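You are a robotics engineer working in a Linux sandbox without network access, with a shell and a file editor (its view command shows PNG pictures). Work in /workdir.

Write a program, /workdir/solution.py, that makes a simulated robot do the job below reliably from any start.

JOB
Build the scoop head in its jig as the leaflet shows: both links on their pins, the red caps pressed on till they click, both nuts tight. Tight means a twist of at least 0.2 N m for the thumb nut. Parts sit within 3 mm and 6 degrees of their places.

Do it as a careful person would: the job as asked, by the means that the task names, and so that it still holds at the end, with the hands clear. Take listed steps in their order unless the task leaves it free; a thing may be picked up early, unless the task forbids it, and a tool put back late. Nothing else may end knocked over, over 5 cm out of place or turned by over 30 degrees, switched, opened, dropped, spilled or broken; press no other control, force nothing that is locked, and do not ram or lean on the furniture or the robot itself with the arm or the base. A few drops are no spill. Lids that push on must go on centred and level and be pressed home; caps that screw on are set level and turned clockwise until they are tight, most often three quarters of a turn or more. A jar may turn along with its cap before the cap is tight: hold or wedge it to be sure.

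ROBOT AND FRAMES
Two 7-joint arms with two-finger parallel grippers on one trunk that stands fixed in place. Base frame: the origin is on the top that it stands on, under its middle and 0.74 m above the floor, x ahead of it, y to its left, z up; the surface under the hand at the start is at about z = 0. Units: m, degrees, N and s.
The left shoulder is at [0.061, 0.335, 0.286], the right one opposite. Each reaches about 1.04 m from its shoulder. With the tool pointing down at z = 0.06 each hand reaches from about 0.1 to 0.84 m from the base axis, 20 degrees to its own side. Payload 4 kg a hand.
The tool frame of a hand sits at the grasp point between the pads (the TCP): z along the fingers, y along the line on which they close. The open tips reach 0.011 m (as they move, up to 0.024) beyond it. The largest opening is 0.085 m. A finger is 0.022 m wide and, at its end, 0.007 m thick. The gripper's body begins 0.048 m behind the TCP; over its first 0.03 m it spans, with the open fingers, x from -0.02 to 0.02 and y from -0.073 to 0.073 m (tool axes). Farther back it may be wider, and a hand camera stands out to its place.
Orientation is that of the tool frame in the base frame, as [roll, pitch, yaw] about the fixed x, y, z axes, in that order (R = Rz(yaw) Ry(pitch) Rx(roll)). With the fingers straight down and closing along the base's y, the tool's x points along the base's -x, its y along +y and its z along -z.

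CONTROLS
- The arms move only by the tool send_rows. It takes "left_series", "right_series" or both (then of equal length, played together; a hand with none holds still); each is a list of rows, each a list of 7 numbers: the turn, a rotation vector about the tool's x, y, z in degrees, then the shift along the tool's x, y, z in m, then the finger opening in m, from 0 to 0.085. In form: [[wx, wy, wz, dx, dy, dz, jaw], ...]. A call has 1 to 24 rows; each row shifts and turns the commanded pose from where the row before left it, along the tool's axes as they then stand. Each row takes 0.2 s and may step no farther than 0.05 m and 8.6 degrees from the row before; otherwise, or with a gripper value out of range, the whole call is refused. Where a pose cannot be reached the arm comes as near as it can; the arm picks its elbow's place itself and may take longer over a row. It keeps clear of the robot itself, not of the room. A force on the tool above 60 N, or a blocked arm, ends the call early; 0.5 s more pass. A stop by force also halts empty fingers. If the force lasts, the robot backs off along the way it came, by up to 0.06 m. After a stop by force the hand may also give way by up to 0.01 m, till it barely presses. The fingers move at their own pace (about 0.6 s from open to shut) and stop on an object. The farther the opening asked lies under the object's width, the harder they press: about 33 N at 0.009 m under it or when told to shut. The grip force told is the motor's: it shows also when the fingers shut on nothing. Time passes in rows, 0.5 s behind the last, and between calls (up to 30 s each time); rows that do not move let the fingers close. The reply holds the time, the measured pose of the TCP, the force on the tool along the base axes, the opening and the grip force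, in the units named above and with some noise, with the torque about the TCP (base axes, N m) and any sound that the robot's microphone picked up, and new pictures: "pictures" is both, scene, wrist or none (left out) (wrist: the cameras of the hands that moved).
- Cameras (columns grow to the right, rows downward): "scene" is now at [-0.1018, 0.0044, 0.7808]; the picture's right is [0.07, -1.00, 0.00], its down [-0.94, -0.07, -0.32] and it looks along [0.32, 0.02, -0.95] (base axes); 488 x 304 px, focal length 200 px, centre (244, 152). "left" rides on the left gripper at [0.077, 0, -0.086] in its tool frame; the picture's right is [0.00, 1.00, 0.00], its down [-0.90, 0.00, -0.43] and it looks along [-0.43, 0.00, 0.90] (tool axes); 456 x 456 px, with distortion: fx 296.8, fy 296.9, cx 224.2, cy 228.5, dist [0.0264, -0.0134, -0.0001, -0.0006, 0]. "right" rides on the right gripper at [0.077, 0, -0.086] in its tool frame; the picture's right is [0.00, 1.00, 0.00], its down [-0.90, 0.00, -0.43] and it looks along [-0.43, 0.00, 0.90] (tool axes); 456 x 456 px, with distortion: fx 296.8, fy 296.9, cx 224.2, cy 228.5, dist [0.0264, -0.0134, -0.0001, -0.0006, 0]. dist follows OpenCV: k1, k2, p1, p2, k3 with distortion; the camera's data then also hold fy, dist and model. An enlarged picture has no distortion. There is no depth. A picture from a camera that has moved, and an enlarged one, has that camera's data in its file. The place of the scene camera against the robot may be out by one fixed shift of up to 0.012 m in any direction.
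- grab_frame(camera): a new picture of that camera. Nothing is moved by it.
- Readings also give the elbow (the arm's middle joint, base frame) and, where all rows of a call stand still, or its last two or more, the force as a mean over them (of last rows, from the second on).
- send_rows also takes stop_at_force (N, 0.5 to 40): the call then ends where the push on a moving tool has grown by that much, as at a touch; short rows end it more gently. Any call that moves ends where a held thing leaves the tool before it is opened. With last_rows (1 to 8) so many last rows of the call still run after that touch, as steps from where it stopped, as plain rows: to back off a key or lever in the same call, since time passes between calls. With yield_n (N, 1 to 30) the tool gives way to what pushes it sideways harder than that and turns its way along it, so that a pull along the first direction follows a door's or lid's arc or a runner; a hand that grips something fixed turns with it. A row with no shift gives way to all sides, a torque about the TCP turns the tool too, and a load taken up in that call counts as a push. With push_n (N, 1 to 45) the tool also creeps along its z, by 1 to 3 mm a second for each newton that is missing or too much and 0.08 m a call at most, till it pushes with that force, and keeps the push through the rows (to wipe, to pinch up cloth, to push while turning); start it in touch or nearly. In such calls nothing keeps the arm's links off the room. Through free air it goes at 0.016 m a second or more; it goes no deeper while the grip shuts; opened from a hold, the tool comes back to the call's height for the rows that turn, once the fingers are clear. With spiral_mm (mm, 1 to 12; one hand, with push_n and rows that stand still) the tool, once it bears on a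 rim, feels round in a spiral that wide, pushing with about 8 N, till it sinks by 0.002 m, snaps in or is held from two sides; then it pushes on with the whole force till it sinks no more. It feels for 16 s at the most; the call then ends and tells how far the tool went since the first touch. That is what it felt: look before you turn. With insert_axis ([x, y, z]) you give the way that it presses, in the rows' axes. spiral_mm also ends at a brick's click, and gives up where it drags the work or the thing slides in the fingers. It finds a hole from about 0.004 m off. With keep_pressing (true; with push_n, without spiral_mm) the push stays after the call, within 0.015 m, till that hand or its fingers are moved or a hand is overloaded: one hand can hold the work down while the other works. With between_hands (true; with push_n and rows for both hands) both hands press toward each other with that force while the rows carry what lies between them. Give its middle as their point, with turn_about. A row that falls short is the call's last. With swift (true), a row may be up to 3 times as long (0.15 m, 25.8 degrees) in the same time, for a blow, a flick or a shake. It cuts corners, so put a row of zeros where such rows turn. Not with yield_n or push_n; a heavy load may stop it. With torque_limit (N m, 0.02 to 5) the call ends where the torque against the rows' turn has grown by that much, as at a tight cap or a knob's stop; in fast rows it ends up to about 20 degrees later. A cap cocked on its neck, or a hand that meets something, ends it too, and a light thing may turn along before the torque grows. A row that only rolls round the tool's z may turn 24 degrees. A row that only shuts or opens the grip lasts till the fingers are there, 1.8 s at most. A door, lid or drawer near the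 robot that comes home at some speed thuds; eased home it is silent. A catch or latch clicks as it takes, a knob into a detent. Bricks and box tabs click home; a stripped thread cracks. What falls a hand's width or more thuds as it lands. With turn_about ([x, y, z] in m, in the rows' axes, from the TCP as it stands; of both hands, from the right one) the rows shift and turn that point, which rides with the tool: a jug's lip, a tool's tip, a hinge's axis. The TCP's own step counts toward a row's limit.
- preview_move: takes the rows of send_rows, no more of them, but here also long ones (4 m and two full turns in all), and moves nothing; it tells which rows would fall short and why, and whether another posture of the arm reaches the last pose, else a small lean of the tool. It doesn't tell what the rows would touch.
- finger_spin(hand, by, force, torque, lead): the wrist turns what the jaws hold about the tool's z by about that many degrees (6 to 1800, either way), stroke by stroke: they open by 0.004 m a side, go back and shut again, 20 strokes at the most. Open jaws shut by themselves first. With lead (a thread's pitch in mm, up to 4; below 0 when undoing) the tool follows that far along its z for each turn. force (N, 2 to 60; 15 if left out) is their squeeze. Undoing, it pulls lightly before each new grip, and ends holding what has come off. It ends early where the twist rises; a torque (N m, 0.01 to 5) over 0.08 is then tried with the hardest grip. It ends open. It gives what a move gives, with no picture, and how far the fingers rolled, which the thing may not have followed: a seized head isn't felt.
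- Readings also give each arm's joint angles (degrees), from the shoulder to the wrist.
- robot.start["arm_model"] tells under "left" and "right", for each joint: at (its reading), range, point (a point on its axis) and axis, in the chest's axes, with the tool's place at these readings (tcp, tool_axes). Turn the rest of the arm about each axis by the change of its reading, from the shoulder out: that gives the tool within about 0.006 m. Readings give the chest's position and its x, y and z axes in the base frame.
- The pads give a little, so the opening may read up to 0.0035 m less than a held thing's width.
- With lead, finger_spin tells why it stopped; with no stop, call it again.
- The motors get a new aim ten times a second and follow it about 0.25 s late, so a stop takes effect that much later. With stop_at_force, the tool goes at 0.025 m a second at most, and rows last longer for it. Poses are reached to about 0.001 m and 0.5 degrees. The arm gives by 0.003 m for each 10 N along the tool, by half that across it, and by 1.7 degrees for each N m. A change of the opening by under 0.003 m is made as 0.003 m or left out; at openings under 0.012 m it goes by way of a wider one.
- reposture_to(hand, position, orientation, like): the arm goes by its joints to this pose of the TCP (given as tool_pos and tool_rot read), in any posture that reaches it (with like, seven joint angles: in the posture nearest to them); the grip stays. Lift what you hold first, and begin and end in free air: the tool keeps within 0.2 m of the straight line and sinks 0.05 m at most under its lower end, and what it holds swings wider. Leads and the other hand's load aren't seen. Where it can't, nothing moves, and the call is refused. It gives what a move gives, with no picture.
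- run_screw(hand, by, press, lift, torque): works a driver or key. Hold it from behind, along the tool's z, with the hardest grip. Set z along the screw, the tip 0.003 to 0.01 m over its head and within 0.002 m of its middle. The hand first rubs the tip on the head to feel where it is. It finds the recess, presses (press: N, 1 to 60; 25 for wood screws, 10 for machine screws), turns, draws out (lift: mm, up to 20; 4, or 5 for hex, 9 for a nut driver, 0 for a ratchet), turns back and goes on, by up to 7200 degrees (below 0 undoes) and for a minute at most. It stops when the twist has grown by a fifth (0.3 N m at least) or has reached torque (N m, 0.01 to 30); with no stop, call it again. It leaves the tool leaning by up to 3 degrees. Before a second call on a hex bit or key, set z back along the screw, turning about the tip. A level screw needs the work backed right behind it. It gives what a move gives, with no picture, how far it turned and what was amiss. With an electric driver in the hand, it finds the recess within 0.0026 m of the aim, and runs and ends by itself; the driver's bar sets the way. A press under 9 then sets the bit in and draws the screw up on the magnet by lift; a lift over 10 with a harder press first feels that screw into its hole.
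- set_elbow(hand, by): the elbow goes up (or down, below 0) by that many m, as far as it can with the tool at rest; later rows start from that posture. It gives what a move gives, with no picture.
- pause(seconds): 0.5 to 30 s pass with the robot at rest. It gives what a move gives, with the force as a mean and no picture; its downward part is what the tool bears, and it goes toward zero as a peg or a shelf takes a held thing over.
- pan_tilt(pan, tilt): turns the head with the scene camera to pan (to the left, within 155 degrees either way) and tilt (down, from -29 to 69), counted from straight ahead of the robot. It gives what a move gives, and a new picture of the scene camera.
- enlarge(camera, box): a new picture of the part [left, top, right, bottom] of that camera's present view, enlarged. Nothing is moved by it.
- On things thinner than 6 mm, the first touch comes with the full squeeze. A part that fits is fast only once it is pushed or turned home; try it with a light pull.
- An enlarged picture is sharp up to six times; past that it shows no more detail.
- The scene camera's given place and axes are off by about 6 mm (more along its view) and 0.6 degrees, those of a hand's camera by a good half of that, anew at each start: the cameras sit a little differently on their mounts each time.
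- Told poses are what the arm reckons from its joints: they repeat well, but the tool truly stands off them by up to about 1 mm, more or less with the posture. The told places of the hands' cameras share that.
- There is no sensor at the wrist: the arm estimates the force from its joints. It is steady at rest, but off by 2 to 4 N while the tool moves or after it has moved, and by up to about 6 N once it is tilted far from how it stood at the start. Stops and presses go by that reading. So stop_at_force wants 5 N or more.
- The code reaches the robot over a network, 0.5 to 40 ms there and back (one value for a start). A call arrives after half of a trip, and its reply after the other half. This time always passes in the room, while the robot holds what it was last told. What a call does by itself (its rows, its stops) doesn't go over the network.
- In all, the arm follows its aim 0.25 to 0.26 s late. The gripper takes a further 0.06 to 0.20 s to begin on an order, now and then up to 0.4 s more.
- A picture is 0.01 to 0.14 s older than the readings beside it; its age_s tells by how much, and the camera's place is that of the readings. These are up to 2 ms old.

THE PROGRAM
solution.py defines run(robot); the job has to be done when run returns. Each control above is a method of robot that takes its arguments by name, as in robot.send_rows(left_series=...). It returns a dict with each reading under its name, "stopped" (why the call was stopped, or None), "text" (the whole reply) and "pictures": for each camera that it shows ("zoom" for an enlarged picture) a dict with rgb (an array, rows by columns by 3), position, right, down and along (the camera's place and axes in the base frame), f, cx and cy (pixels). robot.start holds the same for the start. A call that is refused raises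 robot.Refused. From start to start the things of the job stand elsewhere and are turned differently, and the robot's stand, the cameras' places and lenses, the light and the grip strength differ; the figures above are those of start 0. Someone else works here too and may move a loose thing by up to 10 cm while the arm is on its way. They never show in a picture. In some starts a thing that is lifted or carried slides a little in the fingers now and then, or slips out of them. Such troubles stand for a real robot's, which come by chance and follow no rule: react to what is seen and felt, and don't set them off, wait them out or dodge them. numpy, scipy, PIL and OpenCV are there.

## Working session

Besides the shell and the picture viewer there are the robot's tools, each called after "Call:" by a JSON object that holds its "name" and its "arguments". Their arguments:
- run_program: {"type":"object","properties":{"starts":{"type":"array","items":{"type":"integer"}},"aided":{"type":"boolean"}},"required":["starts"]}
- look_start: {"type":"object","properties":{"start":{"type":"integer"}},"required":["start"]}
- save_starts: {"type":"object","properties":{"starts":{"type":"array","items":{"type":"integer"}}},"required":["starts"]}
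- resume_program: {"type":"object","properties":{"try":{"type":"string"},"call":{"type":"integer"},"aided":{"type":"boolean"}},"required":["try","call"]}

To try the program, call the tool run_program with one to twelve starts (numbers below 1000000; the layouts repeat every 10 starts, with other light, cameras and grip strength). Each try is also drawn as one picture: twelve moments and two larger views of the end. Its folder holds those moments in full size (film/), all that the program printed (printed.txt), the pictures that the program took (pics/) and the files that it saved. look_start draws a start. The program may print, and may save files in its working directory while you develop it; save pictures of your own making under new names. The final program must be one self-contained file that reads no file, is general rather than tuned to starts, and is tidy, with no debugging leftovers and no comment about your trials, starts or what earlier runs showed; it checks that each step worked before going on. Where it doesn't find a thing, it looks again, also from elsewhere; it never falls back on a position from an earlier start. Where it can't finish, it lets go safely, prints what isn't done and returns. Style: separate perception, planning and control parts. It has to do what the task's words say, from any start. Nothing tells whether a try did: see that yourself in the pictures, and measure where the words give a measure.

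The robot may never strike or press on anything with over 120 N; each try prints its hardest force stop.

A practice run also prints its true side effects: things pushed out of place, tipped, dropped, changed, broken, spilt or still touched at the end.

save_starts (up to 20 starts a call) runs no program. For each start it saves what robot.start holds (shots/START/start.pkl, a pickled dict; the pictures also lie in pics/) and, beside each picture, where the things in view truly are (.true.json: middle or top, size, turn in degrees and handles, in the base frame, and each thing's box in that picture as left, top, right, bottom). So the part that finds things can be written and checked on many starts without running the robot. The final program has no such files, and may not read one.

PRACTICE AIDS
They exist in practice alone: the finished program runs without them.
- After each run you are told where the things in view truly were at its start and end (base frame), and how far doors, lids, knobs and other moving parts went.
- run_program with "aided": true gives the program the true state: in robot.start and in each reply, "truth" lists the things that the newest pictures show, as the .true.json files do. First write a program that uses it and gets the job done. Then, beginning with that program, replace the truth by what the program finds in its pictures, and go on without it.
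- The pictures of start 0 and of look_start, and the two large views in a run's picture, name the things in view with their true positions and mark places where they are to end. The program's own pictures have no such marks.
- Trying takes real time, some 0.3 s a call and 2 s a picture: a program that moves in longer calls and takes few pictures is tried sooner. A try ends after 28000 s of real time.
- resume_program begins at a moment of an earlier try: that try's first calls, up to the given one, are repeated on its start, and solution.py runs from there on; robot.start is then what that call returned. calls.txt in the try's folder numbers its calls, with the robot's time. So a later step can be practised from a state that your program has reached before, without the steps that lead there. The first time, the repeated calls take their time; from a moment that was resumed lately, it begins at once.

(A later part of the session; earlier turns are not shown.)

```bash
cd /workdir; cat src/50_planning.py
```

```text
SAFE_LEVEL = 112.0      # above the jig and all loose things
SAFE_INSET = 200.0      # from the table's edge, so that a part that falls stays on it
WIDE_MARGIN, NARROW_MARGIN = 16.0, 5.0


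class Room:
    """What one arm has to keep clear of, and by what margin."""

    def __init__(self, arm, scene, other_arm, margin, leave_out=()):
        self.arm, self.table, self.misses, self.margin = arm, scene.table, scene.misses, margin
        self.balls = np.r_[MAST + (0, 0, 0, 0.6 * margin), HEAD, other_arm + (0, 0, 0, margin)]
        self.column = arm.column + (0, 0, 0, 0.7 * margin)
        self.tall = Solids()
        if scene.leaflet:
            behind = carry(inv(scene.table.pose), carry(scene.leaflet.pose, (0, 1000, 0)))
            side = abs(behind[:2]).argmax()
            facing = turn(2, 90 * side + (0 if behind[side] > 0 else 180))
            wall = Solids.prism(rectangle(scene.table.half[side] + 5, 3000, -3000, 3000), -1000, 3000)
            self.tall = scene.leaflet.solids.grown(margin) + wall.moved(scene.table.pose @ facing)
        self.low = solids_of([thing for thing in scene.loose if thing not in leave_out] + scene.assembly())

    def clearance(self, tool, hand, elbow=None):
        """The room to spare from tall things; `hand` is the hand with its load, as balls."""
        hand = carry_balls(tool, hand)
        body = np.r_[hand, self.arm.limb_balls(tool, elbow)[2:]]
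        return min(ball_gap(body, self.balls), ball_gap(hand, self.column), lowest(tool, PALM) - self.margin,
                   float((self.tall.distance(body[:, :3]) - body[:, 3]).min()),
                   float(self.table.inset(tool[:3, 3])) + 130)

    def low_clearance(self, tool, hand):
        """The distance from the jig and the loose things."""
        hand = carry_balls(tool, hand)
        hand = hand[hand[:, 2] - hand[:, 3] < SAFE_LEVEL + 20]
        if not len(hand):
            return 50.0
        return float((self.low.distance(hand[:, :3]) - hand[:, 3]).min())

    def ease(self, tool, hand):
        """Above 0 where the arm can take this pose; the more the better."""
        slack = self.arm.slack(tool)
        return slack if slack < 0 else min(slack, self.clearance(tool, hand))

    def groping_ease(self, tool, hand):
        """The same for a hand that feels its way: at a pinch, its fingertips may brush against things."""
        allowance = (self.margin == NARROW_MARGIN) * (NARROW_MARGIN + 4)
        return self.ease(tool, hand - np.outer(hand[:, 2] > -15, (0, 0, 0, allowance)))


def lowest(tool, balls):
    return float((carry(tool, balls[:, :3])[:, 2] - balls[:, 3]).min())


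def lifted(tool, hand, level=SAFE_LEVEL):
    """The pose, raised until the hand and its load are above that level."""
    return raised(tool, max(0.0, level - lowest(tool, hand)))


def leg_poses(arm, start, end, stride):
    """Poses from one polar place to another, no more than `stride` apart."""
    probe = [arm.from_polar(polar) for polar in np.linspace(start, end, 7)]
    steps = np.array([to_step(inv(a) @ b) for a, b in zip(probe, probe[1:])])
    length = max(np.linalg.norm(steps[:, :3], axis=1).max(), 5.5 * np.linalg.norm(steps[:, 3:], axis=1).max())
    return [arm.from_polar(polar) for polar in np.linspace(start, end, math.ceil(6 * length / stride) + 1)[1:]]


class Router:
    """Finds clear ways through the air from one pose to another. Its stops are polar places."""

    def __init__(self, room, start, goal, hand, inset):
        self.room, self.hand = room, hand
        self.least_inset = min(inset, *room.table.inset([start[:3, 3], goal[:3, 3]]) - 15)
        self.start, self.goal = room.arm.to_polar(start), room.arm.to_polar(goal)
        self.least = min(0.0, room.ease(start, hand) - 1)
        self.least_low = min(10.0, room.low_clearance(start, hand) - 1, room.low_clearance(goal, hand) - 1)
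        self.verdicts = {}

    def free(self, pose):
        return (self.room.table.inset(pose[:3, 3]) >= self.least_inset and self.room.ease(pose, self.hand) >= self.least
                and self.room.low_clearance(pose, self.hand) >= self.least_low)

    def clear(self, here, there):
        key = here.tobytes(), there.tobytes()
        if key not in self.verdicts:
            poses = leg_poses(self.room.arm, here, there, 20)[::-1]
            self.verdicts[key] = all(map(self.free, poses[::4] + poses[2::4] + poses[1::2]))
        return self.verdicts[key]

    def plain_stops(self):
        """The direct way, then ways up, round at some radius, and down."""
        a, b = self.start, self.goal
        yield [a, b]
        for height, radius, turn_first in itertools.product((0, 175, 230, 330), (None, 275, 400, 560), (0, 1)):
            up, over = a.copy(), b.copy()
            up[2] = over[2] = max(height, a[2], b[2])
            attitude = (over if turn_first else up)[3:]
            yield [a, up, np.r_[up[0], radius or up[1], up[2], attitude],
                   np.r_[over[0], radius or over[1], up[2], attitude], over, b]

    def winding_stops(self):
        """Ways by random places, joined up from both ends."""
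        random = np.random.default_rng(0)
        ends = np.array([self.start, self.goal])
        trees = [[[end]] for end in ends]
        for _ in range(250):
            blend = ends[0] + (ends[1] - ends[0]) * np.clip(random.uniform(-0.3, 1.3, 6), 0, 1)
            spot = blend + random.normal(0, 1, 6) * (12, 70, 0, 5, 5, 35) + (0, 0, random.uniform(0, 330), 0, 0, 0)
            if random.random() < 0.4:
                spot[1], spot[3:5] = random.uniform(170, 330), 0
            if abs(spot[5]) > 178 or not self.free(self.room.arm.from_polar(spot)):
                continue
            links = [next((path for path in sorted(tree, key=lambda path: np.linalg.norm(
                (path[-1] - spot) * (6, 1, 1, 5, 5, 2)) + 100 * len(path))[:3] if self.clear(path[-1], spot)), None)
                for tree in trees]
            if all(links):
                yield links[0] + [spot] + links[1][::-1]
                return
            for tree, link in zip(trees, links):
                tree += [link + [spot]] if link else []

    def legs(self, thorough):
        if self.free(self.room.arm.from_polar(self.goal)):
            for stops in itertools.chain(self.plain_stops(), self.winding_stops() if thorough else ()):
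                legs = [(here, there) for here, there in zip(stops, stops[1:]) if abs(here - there).max() > 0.01]
                if all(self.clear(*leg) for leg in legs):
                    return legs
        return None


def find_route(room, start, goal, hand, loaded, thorough=True):
    """A clear way through the air as a list of legs, each a list of poses; or None.

    A load is carried slowly and, if that can be done, well inside the table's edge.
    """
    for inset in (SAFE_INSET, 80, -np.inf) if loaded else [-np.inf]:
        legs = Router(room, start, goal, hand, inset).legs(thorough and inset < 0)
        if legs is not None:
            return [leg_poses(room.arm, *leg, 35 if loaded else 45) for leg in legs]
    return None


def way_up(room, start, hand):
    """A pose beside this one and a pose in free air above that, clear of anything overhead; or None."""
    least = min(0.0, room.groping_ease(start, hand) - 1)
    for aside in np.concatenate([[(0, 0)]] + [circle(0, 0, reach, 12) for reach in (15, 30, 50, 80, 120)]):
        out = shift(*aside) @ start
        top = lifted(out, hand)
        slide = [shift(*aside * share) @ start for share in (0.2, 0.4, 0.6, 0.8, 1) if aside.any()]
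        climb = [raised(out, by) for by in np.linspace(0, top[2, 3] - out[2, 3], 7)]
        if (room.ease(top, hand) > 0 and all(room.groping_ease(pose, hand) >= least for pose in climb + slide)
                and all(room.low_clearance(pose, hand) > 2 for pose in slide + climb * bool(slide))):
            return out, top
    return None


# ---- how to hold a part, and where to take it -------------------------------


@dataclass(eq=False)
class Hold:
    """A way to hold a part."""
    pose: np.ndarray    # of the tool, in the part's frame
    width: float
    cost: float
    rest: np.ndarray    # of the part on the table, when it is let go


LEANS = [0] + [sign * lean for lean in (15, 25, 35, 45, 55, 62) for sign in (1, -1)]
HANDOVER_PLAY, STAND_OFF = 16.0, shift(z=-70)


def pinch(point, yaw, lean, rise, width):
    """The tool's pose with a point between the pads, `rise` above their lowest corner."""
    tip = tip_reach(width)
    x, z = 0.0, tip - rise
    if lean:
        # The middle of the level line across the pad.
        s, c = math.sin(math.radians(abs(lean))), math.cos(math.radians(lean))
        along_tip = min(2 * PAD_HALF_WIDTH, rise / s)
        x, z = np.sign(lean) * (PAD_HALF_WIDTH - along_tip / 2), tip - (2 * rise - along_tip * s) / c / 2
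    return shift(*point) @ turn(2, yaw) @ turn(1, lean) @ DOWN @ shift(-x, 0, -z)


def holds(shape, grips, leans):
    """The ways to hold a part that stands upright; the tool leans about its closing axis."""
    spots = [(grip, spot) for grip in grips for spot in grip.spots]
    for (rank, (grip, spot)), lean in itertools.product(enumerate(spots), leans):
        for yaw in grip.yaws if shape.symmetry else [0]:
            pose = pinch((*spot, grip.top - 0.4 * grip.depth), yaw, lean, 0.6 * grip.depth, grip.width)
            if clear_of(shape, pose, [grip.width + (3 if grip is shape.grip else 8)]):
                cost = 4 * rank + abs(lean) / 2 + 8 * (grip is not shape.grip) + 3 * (yaw and shape in JAWS.values())
                yield Hold(pose, grip.width, cost, np.eye(4))


def clamps(shape):
    """Where the fingers can shut on a part however it lies: a point, their closing line and the width."""
    for grip in shape.grips:
        for (x, y), side in itertools.product(grip.spots * (grip.yaws == ACROSS), (1, -1)[:1 + bool(shape.symmetry)]):
            for z in {round(grip.top - 4.5), round(grip.top / 2), round(min(grip.top / 2, 6))}:
                yield (x, y, z), (0, side, 0), grip.width
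            for edge in (1, -1) * bool(shape.symmetry):
                yield (x, y + edge * (grip.width / 2 - 5), grip.top / 2), (0, 0, side), grip.top


def clear_of(shape, pose, openings):
    """Whether the hand, at this pose in a part's frame, can open that far without touching the part."""
    hand = carry_balls(pose, np.concatenate([PALM, *map(finger_balls, openings)]))
    return (shape.solids.distance(hand[:, :3]) - hand[:, 3]).min() > 0


def rest_for(part, pose, width):
    """How to put down a toppled part that is held like that, and the cost of it; or None.

    It is stood up if it can be. Else a round part is laid on its side, and any other stays as it was.
    """
    shape = part.shape
    for tilt in (0,) if shape.symmetry else (0, 90, -90):
        rest = tipped(shape, turn(1, tilt))
        lean, fall = 180 - lean_of(rest @ pose), max(0.0, 0.5 - lowest(rest @ pose, finger_balls(width)))
        if lean < 57 and lowest(rest @ pose, PALM) > 22 and fall < 7:
            return raised(rest, fall), lean ** 2 / 200 + fall + 60 * bool(tilt)
    if shape.symmetry:
        return tipped(shape, shift(*shape.centre - part.centre) @ part.pose), 60
    return None


def righting_holds(part):
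    """The ways to take a toppled part."""
    shape = part.shape
    floor = max(0.0, carry(part.pose, shape.corners)[:, 2].min())
    for (point, line, width), lean, depth in itertools.product(clamps(shape), LEANS, (6, 3)):
        x, y, z = part.pose[:3, :3] @ line
        if abs(z) > 0.6:
            continue
        roll = math.degrees(math.asin(z))
        frame = flat(*carry(part.pose, point), math.degrees(math.atan2(-x, y))) @ turn(0, roll)
        fingers = np.r_[finger_balls(width), finger_balls(width + 12)]
        rise = depth + min(0.0, lowest(frame @ pinch((0, 0, 0), 0, lean, depth, width), fingers) - floor - 1.5)
        pose = inv(part.pose) @ frame @ pinch((0, 0, 0), 0, lean, rise, width)
        if rise > (-1 if shape.symmetry else 1.5) and clear_of(shape, pose, (width + 3, width + HANDOVER_PLAY)):
            if ending := rest_for(part, pose, width):
                cost = (lean ** 2 + 3 * roll ** 2) / 200 + 2 * (6 - rise) + math.dist(point, shape.centre) / 10
                yield Hold(pose, width, cost + ending[1], ending[0])


def same_turns(shape):
    """The turns that leave a part as it was."""
    return [turn(2, yaw) for yaw in range(0, 360, shape.symmetry or 15)]


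def landing_ease(room, tool, opening, least_gap):
    """How well the hand can come down the last few centimetres to this pose, or below 0."""
    hand = hand_balls(opening)
    ease = room.groping_ease(tool, hand)
    if ease < 0:
        return ease
    return min(ease, 15, 5 * (min(room.low_clearance(raised(tool, by), hand) for by in (0, 8, 20, 40)) - least_gap))


@dataclass(eq=False)
class Plan:
    """A part, the arm that takes it and how, and the pose that the part is to be given."""
    part: Thing
    arm: ArmModel
    spin: np.ndarray
    hold: Hold
    opening: float
    merit: float = 0.0
    goal: np.ndarray = None
    direct: bool = True     # whether the goal is the seat, or a better place to take the part from
    onward: Hold = None     # how the other hand takes the part over, if the goal is in the air

    @property
    def grasp(self):
        return self.part.pose @ self.spin @ self.hold.pose

    @property
    def hover(self):
        """The pose above the grasp with the fingertips just clear of the part."""
        top = carry(self.part.pose, self.part.shape.corners)[:, 2].max()
        return lifted(self.grasp, finger_balls(self.opening), top + 10)

    @property
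    def delivery(self):
        return self.goal @ self.hold.pose


def merit_of(room, plan):
    """How good a grasp is, or None if the hand gets to it neither from above nor from the side."""
    hand, grasp = hand_balls(plan.opening), plan.grasp
    misses = sum(much_alike(miss, grasp) for miss in room.misses)
    ease = landing_ease(room, grasp, plan.opening, 1.0)
    if ease <= 0 or misses > 2:
        return None
    overhead = room.ease(lifted(grasp, hand), hand)
    if overhead <= 0 and (room.groping_ease(plan.hover, hand) <= 0 or not way_up(room, plan.hover, hand)):
        return None
    return (min(ease, max(overhead, 0)) + 3 * min(room.ease(grasp, hand), 0) + (plan.opening - plan.hold.width) / 2
            - plan.hold.cost - 12 * misses)


def grasps(room, part, ways):
    """The plans with which this arm can take a part where it lies. Each way is a turn of the part and a hold."""
    for spin, hold in ways:
        for play in (12, 6):
            plan = Plan(part, room.arm, spin, hold, hold.width + play)
            if (merit := merit_of(room, plan)) is not None:
                yield replace(plan, merit=merit)
                break


def varied(plans):
    """The plans by merit, without those whose grasp is much like that of a better one."""
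    kept = []
    for plan in sorted(plans, key=lambda plan: -plan.merit):
        if not any(much_alike(plan.grasp, grasp) for grasp in kept):
            kept.append(plan.grasp)
            yield plan


def all_ways(part):
    """The ways to take a part, however it lies."""
    shape = part.shape
    if not part.toppled:
        return list(itertools.product(same_turns(shape), holds(shape, shape.grips, LEANS)))
    level = turn(2, 0 if shape.symmetry else math.degrees(math.atan2(part.pose[2, 1], part.pose[2, 0])))
    flips = [np.eye(4), shape.half_turns[0]][:1 + shape.reversible]
    spins = [level @ spin @ flip for spin in same_turns(shape)[::2] for flip in flips]
    return [(spin, hold) for spin in spins for hold in righting_holds(Thing(shape, part.pose @ spin))]


def placings(room, shape, place, hold, play, least_gap):
    """The poses in which a held part can be put down there, each with its ease, the best first.

    A round part may be turned in any way.
    """
    hand, found = np.r_[hand_balls(hold.width + play), carry_balls(inv(hold.pose), shape.balls)], []
    for spin in same_turns(shape)[:1 if shape.symmetry else None]:
        pose = place @ spin @ hold.rest
        tool = pose @ hold.pose
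        ease = room.ease(lifted(tool, hand), hand)
        if ease > 0 and (ease := min(ease, landing_ease(room, tool, hold.width + play, least_gap))) > 0:
            found.append((ease + 0.05 * room.arm.slack(tool), pose))
    return sorted(found, key=lambda item: -item[0])


def seatings(room, shape, seat):
    """The upright holds with which this arm can seat a part, each with the part's pose for it."""
    return [(replace(hold, cost=hold.cost - ease), goal) for hold in holds(shape, [shape.grip], [0])
            for ease, goal in placings(room, shape, seat, hold, 1, -0.6)[:1]]


def direct_plans(room, part, ways):
    """The ways for this arm to take a part from above and put it straight in its seat."""
    for hold, goal in [] if part.toppled else ways:
        for plan in grasps(room, part, itertools.product(same_turns(part.shape), [hold])):
            yield replace(plan, goal=goal)


def free_poses(scene, part, near):
    """Poses on the bare table with room all round the part; those near a point and far from the edge first."""
    shape = part.shape
    own = part.solids.distance(scene.cells + (0, 0, part.centre[2])) < 25
    taken = cKDTree(scene.cells[~(scene.bare | own & scene.seen) | (scene.table.inset(scene.cells) < 40), :2])
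    things = solids_of([thing for thing in scene.loose if thing is not part] + scene.assembly())
    outline = shape.balls[::3, :3] * (1, 1, 0)
    spots = scene.cells[taken.query(scene.cells[:, :2])[0] > 38][::3]
    costs = np.hypot(*(spots - near)[:, :2].T) + 3 * np.maximum(SAFE_INSET - scene.table.inset(spots), 0)
    for spot in spots[np.argsort(costs)]:
        for yaw in range(0, shape.symmetry or 1, 30):
            pose = flat(*spot, yaw) @ shift(*-shape.centre[:2])
            points = carry(pose, outline)
            if taken.query(points[:, :2])[0].min() > 28 and things.distance(points + (0, 0, 4)).min() > 30:
                yield pose


def meetings(giver, taker, shape, hold):
    """Upright holds by which the taker can get a part from the giver, each with a pose in the air for that."""
    def sweep(way):
        return np.concatenate([carry_balls(way.pose @ shift(z=-back), hand_balls(way.width + HANDOVER_PLAY))
                               for back in (0, 20, 40)])

    def ease(pose, onward):
        sides = [(room, pose @ way.pose @ off, hand_balls(way.width + HANDOVER_PLAY))
                 for room, way in ((giver, hold), (taker, onward)) for off in (np.eye(4), STAND_OFF)]
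        slack = min(room.arm.slack(tool) for room, tool, _ in sides)
        if slack < 10:
            return slack - 10
        limbs = ball_gap(*(room.arm.limb_balls(tool) for room, tool, _ in sides[::2]))
        return min(slack, limbs - 60, *(room.clearance(tool, hand) for room, tool, hand in sides))

    x, y, _ = taker.arm.shoulder - giver.arm.shoulder
    frames = [flat(ahead, 0, 230, math.degrees(math.atan2(y, x)) + yaw) @ turn(1, pitch) @ turn(0, roll)
              for ahead, yaw, pitch, roll in itertools.product((280, 400, 520), (0, 30, -30), (0, 25, -25), ALL_ROUND)]
    grips = [grip for grip in shape.grips if grip.yaws == ACROSS]
    for onward in sorted(holds(shape, grips, LEANS[:9]), key=lambda onward: onward.cost):
        balls = sweep(onward)
        if ball_gap(sweep(hold), balls) > 8 and (shape.solids.distance(balls[:, :3]) - balls[:, 3]).min() > 2:
            facing = np.eye(4)
            facing[:3, :3] = Rotation.align_vectors([(1, 0, 0)], [(hold.pose - onward.pose)[:3, 2]])[0].as_matrix()
            poses = [frame @ facing @ shift(*-(hold.pose + onward.pose)[:3, 3] / 2) for frame in frames]
            eases = [ease(pose, onward) for pose in poses]
            if max(eases) > 5:
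                yield onward, poses[np.argmax(eases)]


def staging_plans(rooms, scene, part, handy):
    """Ways to move a part to a place at which one of the arms can take it by one of its `handy` holds."""
    shape, ways = part.shape, all_ways(part)
    options = [(room, plan) for room in rooms for plan in itertools.islice(varied(grasps(room, part, ways)), 4)]

    def good_place(pose):
        return any(plan.merit + plan.hold.cost > 18 for room, best in zip(rooms, handy)
                   for plan in grasps(room, Thing(shape, pose), itertools.product(same_turns(shape), best[:2])))

    def goals(room, hold):
        """Where to put the part; if it does not stand there yet, a second move has to be able to stand it up."""
        lying = Thing(shape, tipped(shape, hold.rest))
        second = [way for way in all_ways(lying) if lean_of(way[1].rest) < 1] if lying.toppled else []
        second = sorted(second, key=lambda way: way[1].cost)[:6]
        for place in places:
            for ease, goal in placings(room, shape, place, hold, 8, 4):
                if ease > 5 and (not lying.toppled or any(
                        any(grasps(either, Thing(shape, tipped(shape, goal)), second)) for either in rooms)):
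                    yield goal
                    break

    near = (2 * scene.jig.centre + part.centre) / 3
    places = list(itertools.islice(filter(good_place, free_poses(scene, part, near)), 40)) if options else []
    for room, plan in options:
        if shape.symmetry and lean_of(plan.hold.rest) > 1:
            endings = itertools.islice(meetings(room, rooms[room is rooms[0]], shape, plan.hold), 1)
        else:
            endings = ((None, goal) for goal in itertools.islice(goals(room, plan.hold), 2))
        for onward, goal in endings:
            yield replace(plan, goal=goal, direct=False, onward=onward)


def can_carry(room, plan):
    """Whether the hand gets to the part, up with it and over to the goal."""
    hand = np.r_[hand_balls(plan.hold.width), carry_balls(inv(plan.hold.pose), plan.part.shape.balls)]
    way = way_up(room, plan.hover, hand_balls(plan.opening)) and way_up(room, raised(plan.grasp, 8), hand)
    return way is not None and find_route(room, way[-1], lifted(plan.delivery, hand), hand, False) is not None


# ---- where to look from, and where to wait ----------------------------------

def sight_line(slant):
    """A direction in the tool's frame in which the camera looks past the fingers."""
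    return turn(1, -slant)[:3, 2]


def look_pose(mount, target, distance, attitude, slant):
    """The tool's pose from which the camera sees the target, `slant` away from along the tool."""
    return shift(*target) @ attitude @ shift(*-(mount[:3, 3] + distance * sight_line(slant)))


def attitudes(yaw_step, leans):
    """Attitudes of the tool, each leaning this much toward four sides."""
    for lean, yaw in itertools.product(leans, range(0, 360, yaw_step)):
        for axis, sign in itertools.product((0, 1), (1, -1)) if lean else [(0, 1)]:
            yield turn(2, yaw) @ turn(axis, sign * lean) @ DOWN


def sees(room, tool, mount, points, hand):
    """Which of the points the camera sees from there."""
    camera = tool @ mount
    seen = carry(inv(camera), points)
    inside = (abs(seen[:, :2]).max(1) < 0.68 * seen[:, 2]) & (seen[:, 2] < 480)
    balls = np.r_[room.balls, room.column, carry_balls(tool, hand[hand[:, 2] > -80][::4] + (0, 0, 0, 4))]
    inside[inside] = ~(balls_hide(balls, camera[:3, 3], points[inside]) | room.tall.grown(4 - room.margin).hide(
        camera[:3, 3], points[inside]))
    return inside


def viewpoints(room, mount, hand, points, distance, candidates, slant=15.0):
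    """Those of the candidate attitudes, as poses, from which the arm can safely look at the points."""
    for attitude in candidates:
        tool = lifted(look_pose(mount, points.mean(0), distance, attitude, slant), hand)
        if room.ease(tool, hand) > 3 and sees(room, tool, mount, points, hand).mean() > 0.8:
            yield tool


def look_attitudes(wish, points, screens, earlier):
    """Attitudes to look at some points from: near the wished one, but across the earlier lines of sight."""
    def cost(attitude):
        sight = carry(attitude, sight_line(15))
        spread = math.degrees(math.acos(min(1.0, max([0.7] + [sight @ ray / np.linalg.norm(ray) for ray in earlier]))))
        hidden = screens.hide(points.mean(0) - 225 * sight, points).mean()
        return angle_between(wish, attitude) / (1 + len(earlier)) + 180 - lean_of(attitude) - 4 * spread + 200 * hidden

    return sorted([shift(*-wish[:3, 3]) @ wish, *attitudes(30, (0, 20, 40))], key=cost)


def spread_out(poses, count):
    """Some of the poses, with attitudes as unlike as can be."""
    chosen = poses[:1]
    while len(chosen) < min(count, len(poses)):
        chosen.append(max(poses, key=lambda pose: min(angle_between(pose, other) for other in chosen)
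                          - 0.7 * (180 - lean_of(pose))))
    return chosen


def search_view(room, mount, hand, cells):
    """The pose from which this arm sees most of these cells, and which of them it sees."""
    best = None, np.zeros(len(cells), bool)
    for target in cells[::max(1, len(cells) // 14)]:
        for tool in viewpoints(room, mount, hand, target[None], 330, attitudes(60, (0, 25)), 10):
            seen = sees(room, tool, mount, cells, hand)
            seen[seen] = ~room.low.hide((tool @ mount)[:3, 3], cells[seen])
            if seen.sum() > best[1].sum():
                best = tool, seen
    return best


def waiting_poses(room, tool, hand, sweep, jig):
    """Poses that keep this arm clear of some balls, the best for staying out of the way first."""
    arm, now = room.arm, room.arm.to_polar(tool)
    rated = []
    for bearing, (radius, height), spin in itertools.product(
            range(-160, 161, 20), ((290, 260), (290, 340), (400, 340), (210, 440)), (0, 90, -90)):
        pose = arm.from_polar([bearing, radius, height, 0, 0, spin])
        ease = room.ease(pose, hand)
        if ease > 5 and (gap := ball_gap(arm.body(pose, bulk(hand)), sweep)) > 25:
            rated.append((min(gap, 150) + min(apart(pose, jig), 520) / 3 + 3 * min(ease, 25)
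                          - abs(bearing - now[0]) / 3 - abs(spin - now[5]) / 15, bearing, pose))
    rated.sort(key=lambda item: -item[0])
    return [pose for index, (_, bearing, pose) in enumerate(rated)
            if bearing not in [item[1] for item in rated[:index]]]
```

```bash
cd /workdir; sed -n 1,430p src/20_models.py
```

```text
# =============================================================================
# Models of the things and of the robot
# =============================================================================

(BLUE, WOOD, NEUTRAL, PALE, WHITE, DARK, RED, ORANGE, YELLOW, GREEN, NOT_BLUE,
 BLOCKED) = (1 << bit for bit in range(12))


ACROSS, ALL_ROUND = (0, 180), tuple(range(0, 360, 30))


@dataclass(frozen=True)
class Grip:
    """Where a part can be held."""
    spots: list             # x and y on the part, the best first
    top: float              # height of the part there
    depth: float            # how far the fingertips reach down from that
    width: float
    yaws: tuple = ACROSS    # at 0 the fingers close along the part's y axis


class Shape:
    """A rigid thing: its solid pieces, the edges it shows and its colours.

    Its frame lies on its underside with z up. `symmetry` is the least turn
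    about z that leaves it the same, or 0 for a round thing. It is put into
    the jig by `grip`; the spare grips only serve to move it on the table.
    """

    def __init__(self, name, paint, grain, anchor, symmetry=360, grip=None, spare_grips=()):
        self.name, self.paint, self.grain, self.roughness = name, paint, grain, 0.12
        self.anchor, self.symmetry = np.array(anchor, float), symmetry
        self.grip, self.grips = grip, [grip, *spare_grips]
        self.reversible = False     # whether either face may be up
        self.even = False           # whether all edges count alike
        self.patch_paints = [paint]     # the colours that it shows however it lies, by a strict and a wide measure
        self.solids = Solids()
        self.corners, self.painted_corners, self.marks = np.empty((3, 0, 3))
        self.mark_paints = np.empty(0, int)
        self.edges = np.empty((0, 7))    # point, direction, weight
        self.walls, self.domes = [], []

    def __repr__(self):
        return self.name

    def block(self, outline, bottom, top, painted=True):
        corners = np.r_[at_height(outline, bottom), at_height(outline, top)]
        self.solids += Solids.prism(outline, bottom, top)
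        self.corners = np.r_[self.corners, corners]
        if painted:
            self.painted_corners = np.r_[self.painted_corners, corners]

    def mark(self, points, paint=None):
        """Points at which a picture should show a colour."""
        self.marks = np.r_[self.marks, points]
        self.mark_paints = np.r_[self.mark_paints, np.full(len(points), paint or self.paint)]

    def patch(self, x0, x1, y0, y1, z, columns, rows, paint=None):
        grid = itertools.product(np.linspace(x0, x1, columns), np.linspace(y0, y1, rows), [z])
        self.mark(np.array(list(grid)), paint)

    def line(self, start, end, weight=1.0):
        self.edges = np.r_[self.edges, edge_samples(start, end, self.grain / 2, weight)]

    def rim(self, outline, z, weight=1.0, closed=True):
        points = at_height(outline, z)
        for start, end in list(zip(points, np.roll(points, -1, 0)))[:None if closed else -1]:
            self.line(start, end, weight)

    def arc(self, x, y, radius, z, weight=1.0, first=0, last=360):
        count = max(10, int(radius * math.radians(last - first) / self.grain * 2))
        angles = np.radians(first + (np.arange(count) + 0.5) / count * (last - first))
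        c, s, one = np.cos(angles), np.sin(angles), np.ones(count)
        samples = np.c_[x + radius * c, y + radius * s, z * one, -s, c, 0 * one, weight * one]
        self.edges = np.r_[self.edges, samples]

    def wall(self, outline, bottom, top, weight=1.0):
        """An upright wall round a convex outline; where it turns away from the eye, it shows an edge."""
        self.walls.append((outline, Solids.prism(outline, bottom, top).pieces[0][:-2], bottom, top, weight))

    def rod(self, x, y, radius, bottom, top, weight=1.0, bevel=0.0):
        self.block(circle(x, y, radius), bottom, top, painted=not bevel)
        self.wall(circle(x, y, radius, 64), bottom, top - bevel, weight)

    def pin(self, x, y, bottom, top):
        self.rod(x, y, 2.97, bottom, top, 0.7, bevel=2)
        self.arc(x, y, 2, top)

    def dome(self, radius, bottom, top, weight=1.0):
        """The top slice of a ball about the z axis, whose outline depends on the eye."""
        ball = (radius ** 2 + (top - bottom) ** 2) / (2 * (top - bottom))
        self.block(circle(0, 0, 0.62 * radius), bottom, (bottom + top) / 2)
        self.block(circle(0, 0, 0.5, 3), bottom, top)
        self.domes.append((np.array([0, 0, top - ball]), ball, bottom, weight))

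    def edges_from(self, eye):
        found = [self.edges]
        for middle, radius, bottom, weight in self.domes:
            across, ring = np.linalg.svd((eye - middle)[None])[2][1:], circle(0, 0, 1, 60)
            points = middle + radius * ring @ across
            samples = np.c_[points, ring[:, ::-1] * (-1, 1) @ across, np.full(len(ring), weight)]
            found.append(samples[points[:, 2] > bottom + 0.3])
        for outline, planes, bottom, top, weight in self.walls:
            facing = planes @ (*eye, 1) > 0
            found += [edge_samples((*foot, bottom), (*foot, top), self.grain / 2, weight)
                      for foot in outline[facing != np.roll(facing, 1)]]
        edges = np.concatenate(found)
        edges[:, 6] = np.where(self.even, 1.0, edges[:, 6])
        return edges[edges[:, 6] > 0]

    @cached_property
    def fallen(self):
        """The shape as it is sought when any side may be up: all edges count alike and may be a little off."""
        shape = copy.copy(self)
        shape.even, shape.roughness = True, 0.3
        return shape

    @cached_property
    def rests(self):
        """The rotations in which it lies still on a table."""
        faces, downs = ConvexHull(self.corners).equations, []
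        for face in faces[np.argsort(-faces @ (*self.centre, 1))]:
            foot = self.centre - face[:3] * (face @ (*self.centre, 1))
            down = face[:3] if self.symmetry else np.array([math.hypot(*face[:2]), 0, face[2]])
            if (faces @ (*foot, 1)).max() < 1 and all(down @ other < 0.99 for other in downs):
                downs.append(down)
        return [(turn(1, 180 - math.degrees(math.acos(np.clip(z, -1, 1))))
                 @ turn(2, -math.degrees(math.atan2(y, x))))[:3, :3] for x, y, z in downs]

    @cached_property
    def half_turns(self):
        """Half turns about its middle, round its x, y and z axis; its outline hardly tells them apart."""
        middle = (self.painted_corners.min(0) + self.painted_corners.max(0)) / 2
        return [shift(*middle) @ turn(axis, 180) @ shift(*-middle) for axis in range(3)]

    @cached_property
    def centre(self):
        return (self.corners.min(0) + self.corners.max(0)) / 2

    @cached_property
    def radius(self):
        return float(np.linalg.norm(self.corners - self.centre, axis=1).max())

    @cached_property
    def sizes(self):
        """Its thickness, width and length."""
        return np.sort(np.ptp(self.painted_corners, axis=0))

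    @cached_property
    def height(self):
        return float(self.corners[:, 2].max())

    @cached_property
    def balls(self):
        """Small balls that stand in for the thing while it is carried."""
        points = np.r_[self.marks, self.corners[::2]]
        return np.c_[points, np.zeros(len(points))]


def edge_samples(start, end, spacing, weight):
    start, end = np.asarray(start, float), np.asarray(end, float)
    length = np.linalg.norm(end - start)
    count = max(2, round(length / spacing))
    points = start + np.outer((np.arange(count) + 1) / (count + 1), end - start)
    return np.c_[points, np.tile(np.r_[(end - start) / length, weight], (count, 1))]


PIVOT_Y, PIVOT_TOP = 14.0, 78.0
STUD_XS, STUD_TOP = (-75.0, -125.0), 97.0
PLATE_TOP, BLOCK_TOP, LINK_LEVEL, CAP_LEVEL, COVER_LEVEL, NUT_LEVEL = 21.3, 52.0, 61.0, 69.0, 71.0, 79.0
JAW_PIN, JAW_PIN_TOP = (21.0, 22.0), 57.5
SLIDER_PIN_Y, SLIDER_PIN_TOP, SLIDER_X = 12.0, 17.6, -45.0
LINK_SPAN, NUT_PITCH = 70.25, 1.0


def make_jig():
    """The origin lies between the pivots; x runs from the studs to the pad."""
    shape = Shape("jig", WOOD, 10, (-30, 0, 15.6))
    board = rectangle(-164.5, 104.4, -65.6, 65.6)
    shape.block(board, 0, 15.6)
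    shape.rim(board, 15.6, 0.7)
    shape.rim(rectangle(-125.3, -45, -58.3, -42), 15.7, 3)
    boxes = [(13.8, 95, -45.9, 45.9, 15.6, PLATE_TOP), (-152, 12.9, -26, 26, 15.6, PLATE_TOP),
             (-143.5, -32.6, -19.9, 19.9, PLATE_TOP, BLOCK_TOP),
             (-31, -13.3, 26, 46, 15.6, 24), (-31, -13.3, -46, -26, 15.6, 24)]
    for *sides, bottom, top in boxes:
        shape.block(rectangle(*sides), bottom, top)
        shape.rim(rectangle(*sides), top)
    for side in (1, -1):
        shape.pin(0, side * PIVOT_Y, PLATE_TOP, PIVOT_TOP)
        shape.rod(42, side * 52.5, 5, 15.6, 37.8, 0.5, bevel=2)
        shape.patch(-145, 85, side * 62, side * 62, 15.6, 12, 1)
    for x in STUD_XS:
        shape.pin(x, 0, BLOCK_TOP, STUD_TOP)
    shape.patch(-160, 101, -45, 45, 15.6, 2, 6)
    shape.patch(22, 88, -38, 38, PLATE_TOP, 5, 5, NEUTRAL)
    shape.patch(-135, 0, -12, 12, BLOCK_TOP, 6, 2, NEUTRAL)
    return shape


def make_jaw(side):
    """The jaw for the pivot on that side; the origin is the middle of its hub."""
    top, pin = 39.6, (JAW_PIN[0], side * JAW_PIN[1])
    shape = Shape("left jaw" if side > 0 else "right jaw", DARK | NEUTRAL, 6, (57.2, side * 1.4, top),
                  grip=Grip([(-3, 0), (-5, 0)], top, 11.0, 18.0),
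                  spare_grips=[Grip([pin], JAW_PIN_TOP, 15.5, 6.0, ALL_ROUND),
                               Grip([(44, side * 9.1)], top, 11.0, 45.0)])
    shape.patch_paints = [DARK, DARK | NEUTRAL | YELLOW]
    mirror = np.array([1, side])
    body = mirror * np.array([(91.5, -13.4), (88.7, 3.7), (78.8, 18.6), (62, 28.6), (42.2, 31.6),
                              (24.1, 30.6), (12, 25.5), (12, -13.4)])
    shape.block(body, 0, top)
    shape.rim(body, top)
    shape.rim(body, 0, 0.3)
    shape.wall(body, 0, top, 0.7)
    shape.rim(mirror * rectangle(39.9, 74.5, -9.37, 12.15), top + 0.05, 3)
    shape.block(rectangle(6, 12, -6, 6), 0, top)
    shape.rod(0, 0, 9, 0, top)
    for z, weight in ((top, 1), (0, 0)):
        shape.arc(0, 0, 9, z, 1.5 * weight, 50, 310)
        shape.arc(0, 0, 3.2, z, 0.7 * weight)
    shape.pin(*pin, top, JAW_PIN_TOP)
    shape.patch(42.5, 72, side * -7, side * 9.5, top, 6, 4, YELLOW)
    inside = body * 0.9 + 0.1 * body.mean(0)
    inside = np.r_[inside, (inside + np.roll(inside, 1, 0)) / 2, circle(0, 0, 6.5, 8)]
    shape.mark(at_height(inside, top))
    shape.mark(at_height(inside[::2], 4), shape.paint | YELLOW)
    return shape


def make_bush():
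    shape = Shape("bush", YELLOW, 2, (0, 0, 11), 0, Grip([(0, 0)], 19.0, 14.0, 12.0))
    shape.reversible = True
    shape.rod(0, 0, 6, 0, 19)
    shape.arc(0, 0, 6, 19)
    shape.arc(0, 0, 3.2, 19)
    shape.arc(0, 0, 3.2, 0)
    shape.arc(0, 0, 6, 0, 0.3)
    shape.mark(at_height(circle(0, 0, 4.7, 12), 19))
    for z in (3, 10):
        shape.mark(at_height(circle(0, 0, 4.5, 8), z), YELLOW | DARK)
    return shape


def make_slider():
    """The origin lies between the two pins."""
    top = 9.0
    shape = Shape("slider", PALE, 4, (-48, 0, top), grip=Grip([(-50, 0), (-35, 0), (-70, 0)], top, 7.0, 26.2),
                  spare_grips=[Grip([(-98, 0)], top, 7.0, 26.2), Grip([(0, 0)], top, 7.0, 38.2),
                               Grip([(0, SLIDER_PIN_Y), (0, -SLIDER_PIN_Y)], SLIDER_PIN_TOP, 7.5, 6.0, ALL_ROUND)])
    shape.patch_paints = [WHITE, PALE, NEUTRAL]
    outline = [(9, -19.1), (9, 19.1), (-9, 19.1), (-9, 13.1), (-111, 13.1), (-111, -13.1),
               (-9, -13.1), (-9, -19.1)]
    shape.rim(outline, top)
    shape.rim(outline, 0, 0.3)
    shape.block(rectangle(-9, 9, -19.1, 19.1), 0, top)
    shape.wall(rectangle(-9, 9, -19.1, 19.1), 0, top, 0.5)
    shape.wall(rectangle(-111, 0, -13.1, 13.1), 0, top, 0.5)
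    for x0, x1 in ((-12.75, -9), (-62.8, -36.8), (-111, -86.9)):
        shape.block(rectangle(x0, x1, -6.3, 6.3), 0, top)
    for x0, x1 in ((-36.8, -12.75), (-86.9, -62.8)):
        shape.rim(rectangle(x0, x1, -6.3, 6.3), top)
        shape.rim(rectangle(x0, x1, -6.3, 6.3), 0, 0)
        shape.patch(x0 + 7, x1 - 7, 0, 0, top / 2, 3, 1, BLUE | DARK | WOOD | GREEN)
    for side in (1, -1):
        shape.block(rectangle(-111, -9, side * 6.3, side * 13.1), 0, top)
        shape.pin(0, side * SLIDER_PIN_Y, top, SLIDER_PIN_TOP)
    shape.patch(-108, -12, -10, 10, top, 12, 2)
    shape.patch(-6, 6, -17, 17, top, 3, 2)
    shape.patch(-6, 6, -16, 16, top, 2, 2)
    shape.patch(-105, 5, 0, 0, top, 3, 1)
    return shape


def make_link():
    top, half = 8.0, LINK_SPAN / 2
    shape = Shape("link", ORANGE, 3, (0, 0, top), 180, Grip([(-11, 0)], top, 6.4, 11.4),
                  [Grip([(half, 0)], top, 6.4, 13.6, ALL_ROUND), Grip([(half, 0), (-half, 0)], top, 6.4, 13.6)])
    shape.reversible = True
    shape.block(rectangle(4 - half, half - 4, -5.7, 5.7), 0, top)
    for side in (1, -1):
        shape.line((5 - half, side * 5.7, top), (half - 5, side * 5.7, top))
        shape.line((5 - half, side * 5.7, 0), (half - 5, side * 5.7, 0), 0.3)
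        shape.rod(side * half, 0, 6.8, 0, top)
        shape.arc(side * half, 0, 6.8, top, 1.5, -20 - 90 * side, 200 - 90 * side)
        shape.arc(side * half, 0, 6.8, 0, 0.3, -20 - 90 * side, 200 - 90 * side)
        shape.arc(side * half, 0, 3.3, top, 1.5)
        shape.mark(at_height(circle(side * half, 0, 5, 6), top))
    shape.patch(7 - half, half - 7, -3.8, 3.8, top, 10, 2)
    return shape


def make_cap():
    shape = Shape("cap", RED, 2, (0, 0, 8), 0, Grip([(0, 0)], 14.5, 11.5, 14.0))
    shape.rod(0, 0, 7, 0, 12)
    shape.dome(7, 12, 15.2, 2)
    shape.arc(0, 0, 7, 12)
    shape.arc(0, 0, 7, 0, 0.5)
    shape.arc(0, 0, 3.1, 0, 1.5)
    for z in (2, 7, 12):
        shape.mark(at_height(circle(0, 0, 5, 8), z))
    return shape


def make_cover():
    """The origin lies between the two holes for the pivots."""
    top = 8.0
    shape = Shape("cover", GREEN, 6, (-66, 0, top), grip=Grip([(-66, 0), (-85, 0), (-100, 0)], top, 6.4, 45.8),
                  spare_grips=[Grip([(-40, 0), (-120, 0), (-12, 0)], top, 6.4, 45.8)])
    shape.reversible = True
    outline = rectangle(-140, 7.9, -22.9, 22.9)
    shape.block(outline, 0, top)
    shape.rim(outline, top)
    shape.rim(outline, 0, 0.3)
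    shape.wall(outline, 0, top)
    for x, y in [(0, PIVOT_Y), (0, -PIVOT_Y)] + [(x, 0) for x in STUD_XS]:
        shape.arc(x, y, 3.6, top, 2)
    shape.patch(-137, 5, -20, 20, top, 12, 2)
    shape.patch(-137, 5, -7, 7, top, 5, 2)
    return shape


def make_nut():
    shape = Shape("nut", DARK, 3, (0, 0, 13), 0, Grip([(0, 0)], 18.0, 12.0, 26.5))
    shape.roughness, shape.patch_paints = 0.25, [DARK, DARK | NEUTRAL]
    shape.rod(0, 0, 9.4, 0, 6, 0.5)
    shape.rod(0, 0, 13, 6, 17, 0.7)
    shape.block(circle(0, 0, 11.7), 17, 18)
    for radius, z, weight in ((11.7, 18, 1), (3.25, 18, 2), (12.8, 17, 0), (13, 6, 0.7), (9.4, 0, 0.3), (3.25, 0, 2)):
        shape.arc(0, 0, radius, z, weight)
    shape.mark(at_height(circle(0, 0, 7, 8), 17))
    for z in (9, 17):
        shape.mark(at_height(circle(0, 0, 11, 12), z))
    return shape


def make_board():
    """The small wooden board that a link lies on."""
    shape = Shape("board", WOOD, 10, (0, 0, 8), 180)
    outline = rectangle(-65, 65, -85, 85)
    shape.block(outline, 0, 8)
    shape.rim(outline, 8)
    shape.patch(-60, 60, -80, 80, 8, 7, 9, WOOD | ORANGE)
    return shape


def make_leaflet():
    """A sheet that leans back along its y axis, with its stand under it."""
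    shape = Shape("leaflet", NOT_BLUE, 20, (0, 0, 132))
    profile = [(-96.5, 0), (100, 0), (58, 267), (48, 267)]
    shape.solids = Solids.prism(profile, -210, 210).moved(turn(2, 90) @ turn(0, 90))
    shape.corners = np.array([(x, y, z) for x in (-210, 210) for y, z in profile], float)
    sheet = np.array([(-210, -96.5, 2), (210, -96.5, 2), (210, 48, 265), (-210, 48, 265)])
    for start, end in zip(sheet, np.roll(sheet, -1, 0)):
        shape.line(start, end)
    for up in (0.03, 0.12, 0.25, 0.4, 0.6):
        y, z = 144.5 * up - 96.5, 265 * up
        shape.patch(-200, 200, y, y, z, 9, 1)
        shape.patch(-222, 222, y, y, z, 2, 1, BLUE)
    shape.patch(-200, 200, -108, -108, 0, 12, 1, BLUE)
    return shape


JIG, BOARD, LEAFLET = make_jig(), make_board(), make_leaflet()
JAWS = {1: make_jaw(1), -1: make_jaw(-1)}
BUSH, SLIDER, LINK, CAP, COVER, NUT = make_bush(), make_slider(), make_link(), make_cap(), make_cover(), make_nut()
PARTS_LIST = {JAWS[1]: 1, JAWS[-1]: 1, BUSH: 2, SLIDER: 1, LINK: 2, CAP: 2, COVER: 1, NUT: 2}


@dataclass(eq=False)
class Thing:
    shape: Shape
    pose: np.ndarray
    sure: bool = False      # whether it is known which way up it lies

    @property
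    def solids(self):
        return self.shape.solids.moved(self.pose)

    @property
    def centre(self):
        return carry(self.pose, self.shape.centre)

    @property
    def toppled(self):
        return lean_of(self.pose) > 8


def tipped(shape, rotation):
    """The pose of a part that lies on the table, turned like that."""
    return raised(rotation, -carry(rotation, shape.corners)[:, 2].min())


def solids_of(things):
    return sum((thing.solids for thing in things), Solids())


# The camera mast and its foot, in the base frame.
MAST = np.r_[beads((-5, 0, 106), (-165, 0, 740), 21), beads((0, 0, 10), (0, 0, 60), 49),
             beads((-90, 14, 106), (57, 14, 106), 18), beads((-90, -14, 106), (57, -14, 106), 18),
             [(-79, 0, 104, 38)]]
HEAD = np.array([(-140.0, 0, 780, 80)])

UPPER_ARM, FOREARM, WRIST_TO_TCP = 420.8, 314.3, 309.4
PAD_HALF_WIDTH, WIDEST_OPENING = 11.0, 85.0


def tip_reach(opening):
    """How far the fingertips stand beyond the TCP; they swing on short links."""
    return math.sqrt(57.5 ** 2 - (opening / 2 - 5.5) ** 2) - 33.1


@lru_cache
def finger_balls(opening):
    half, tip = opening / 2, tip_reach(opening)
    pad = [(x, half + 3.6, tip - z, 3.6) for x in (-7.4, -2.5, 2.5, 7.4) for z in (3.6, 8.5, 13.5)]
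    pad += [(x, half + 10, tip - z, 3.6) for x in (-4, 0, 4) for z in (8, 13.5)]
    pad += [(x, half + 6.8, tip - z, 6.8) for x in (-4.5, 4.5) for z in (19, 25, 31)]
    pad += [(x, half + y, tip, 0) for x in (-PAD_HALF_WIDTH, 0, PAD_HALF_WIDTH) for y in (0, 7)]
    knuckle = 55 + opening / 12, -63 - opening / 3.5
    links = [beads((x, *a), (x, *b), 9) for x in (-7, 7) for a, b in
             (((half + 9, tip - 38), (half + 24, tip - 51)), ((half + 24, tip - 51), knuckle))]
    links += [beads((x, half + 7, tip - 45), (x, 13, -77), 9) for x in (-11, 11)]
    finger = np.concatenate([pad] + links)
    return np.r_[finger, finger * (1, -1, 1, 1)]


# The palm, the camera with its bracket and the wrist, in the tool frame.
PALM = np.r_[beads((0, -22, -70), (0, 22, -70), 22), beads((0, 0, -100), (0, 0, -WRIST_TO_TCP), 45),
             beads((50, 0, -135), (85, 0, -108), 26)]
```

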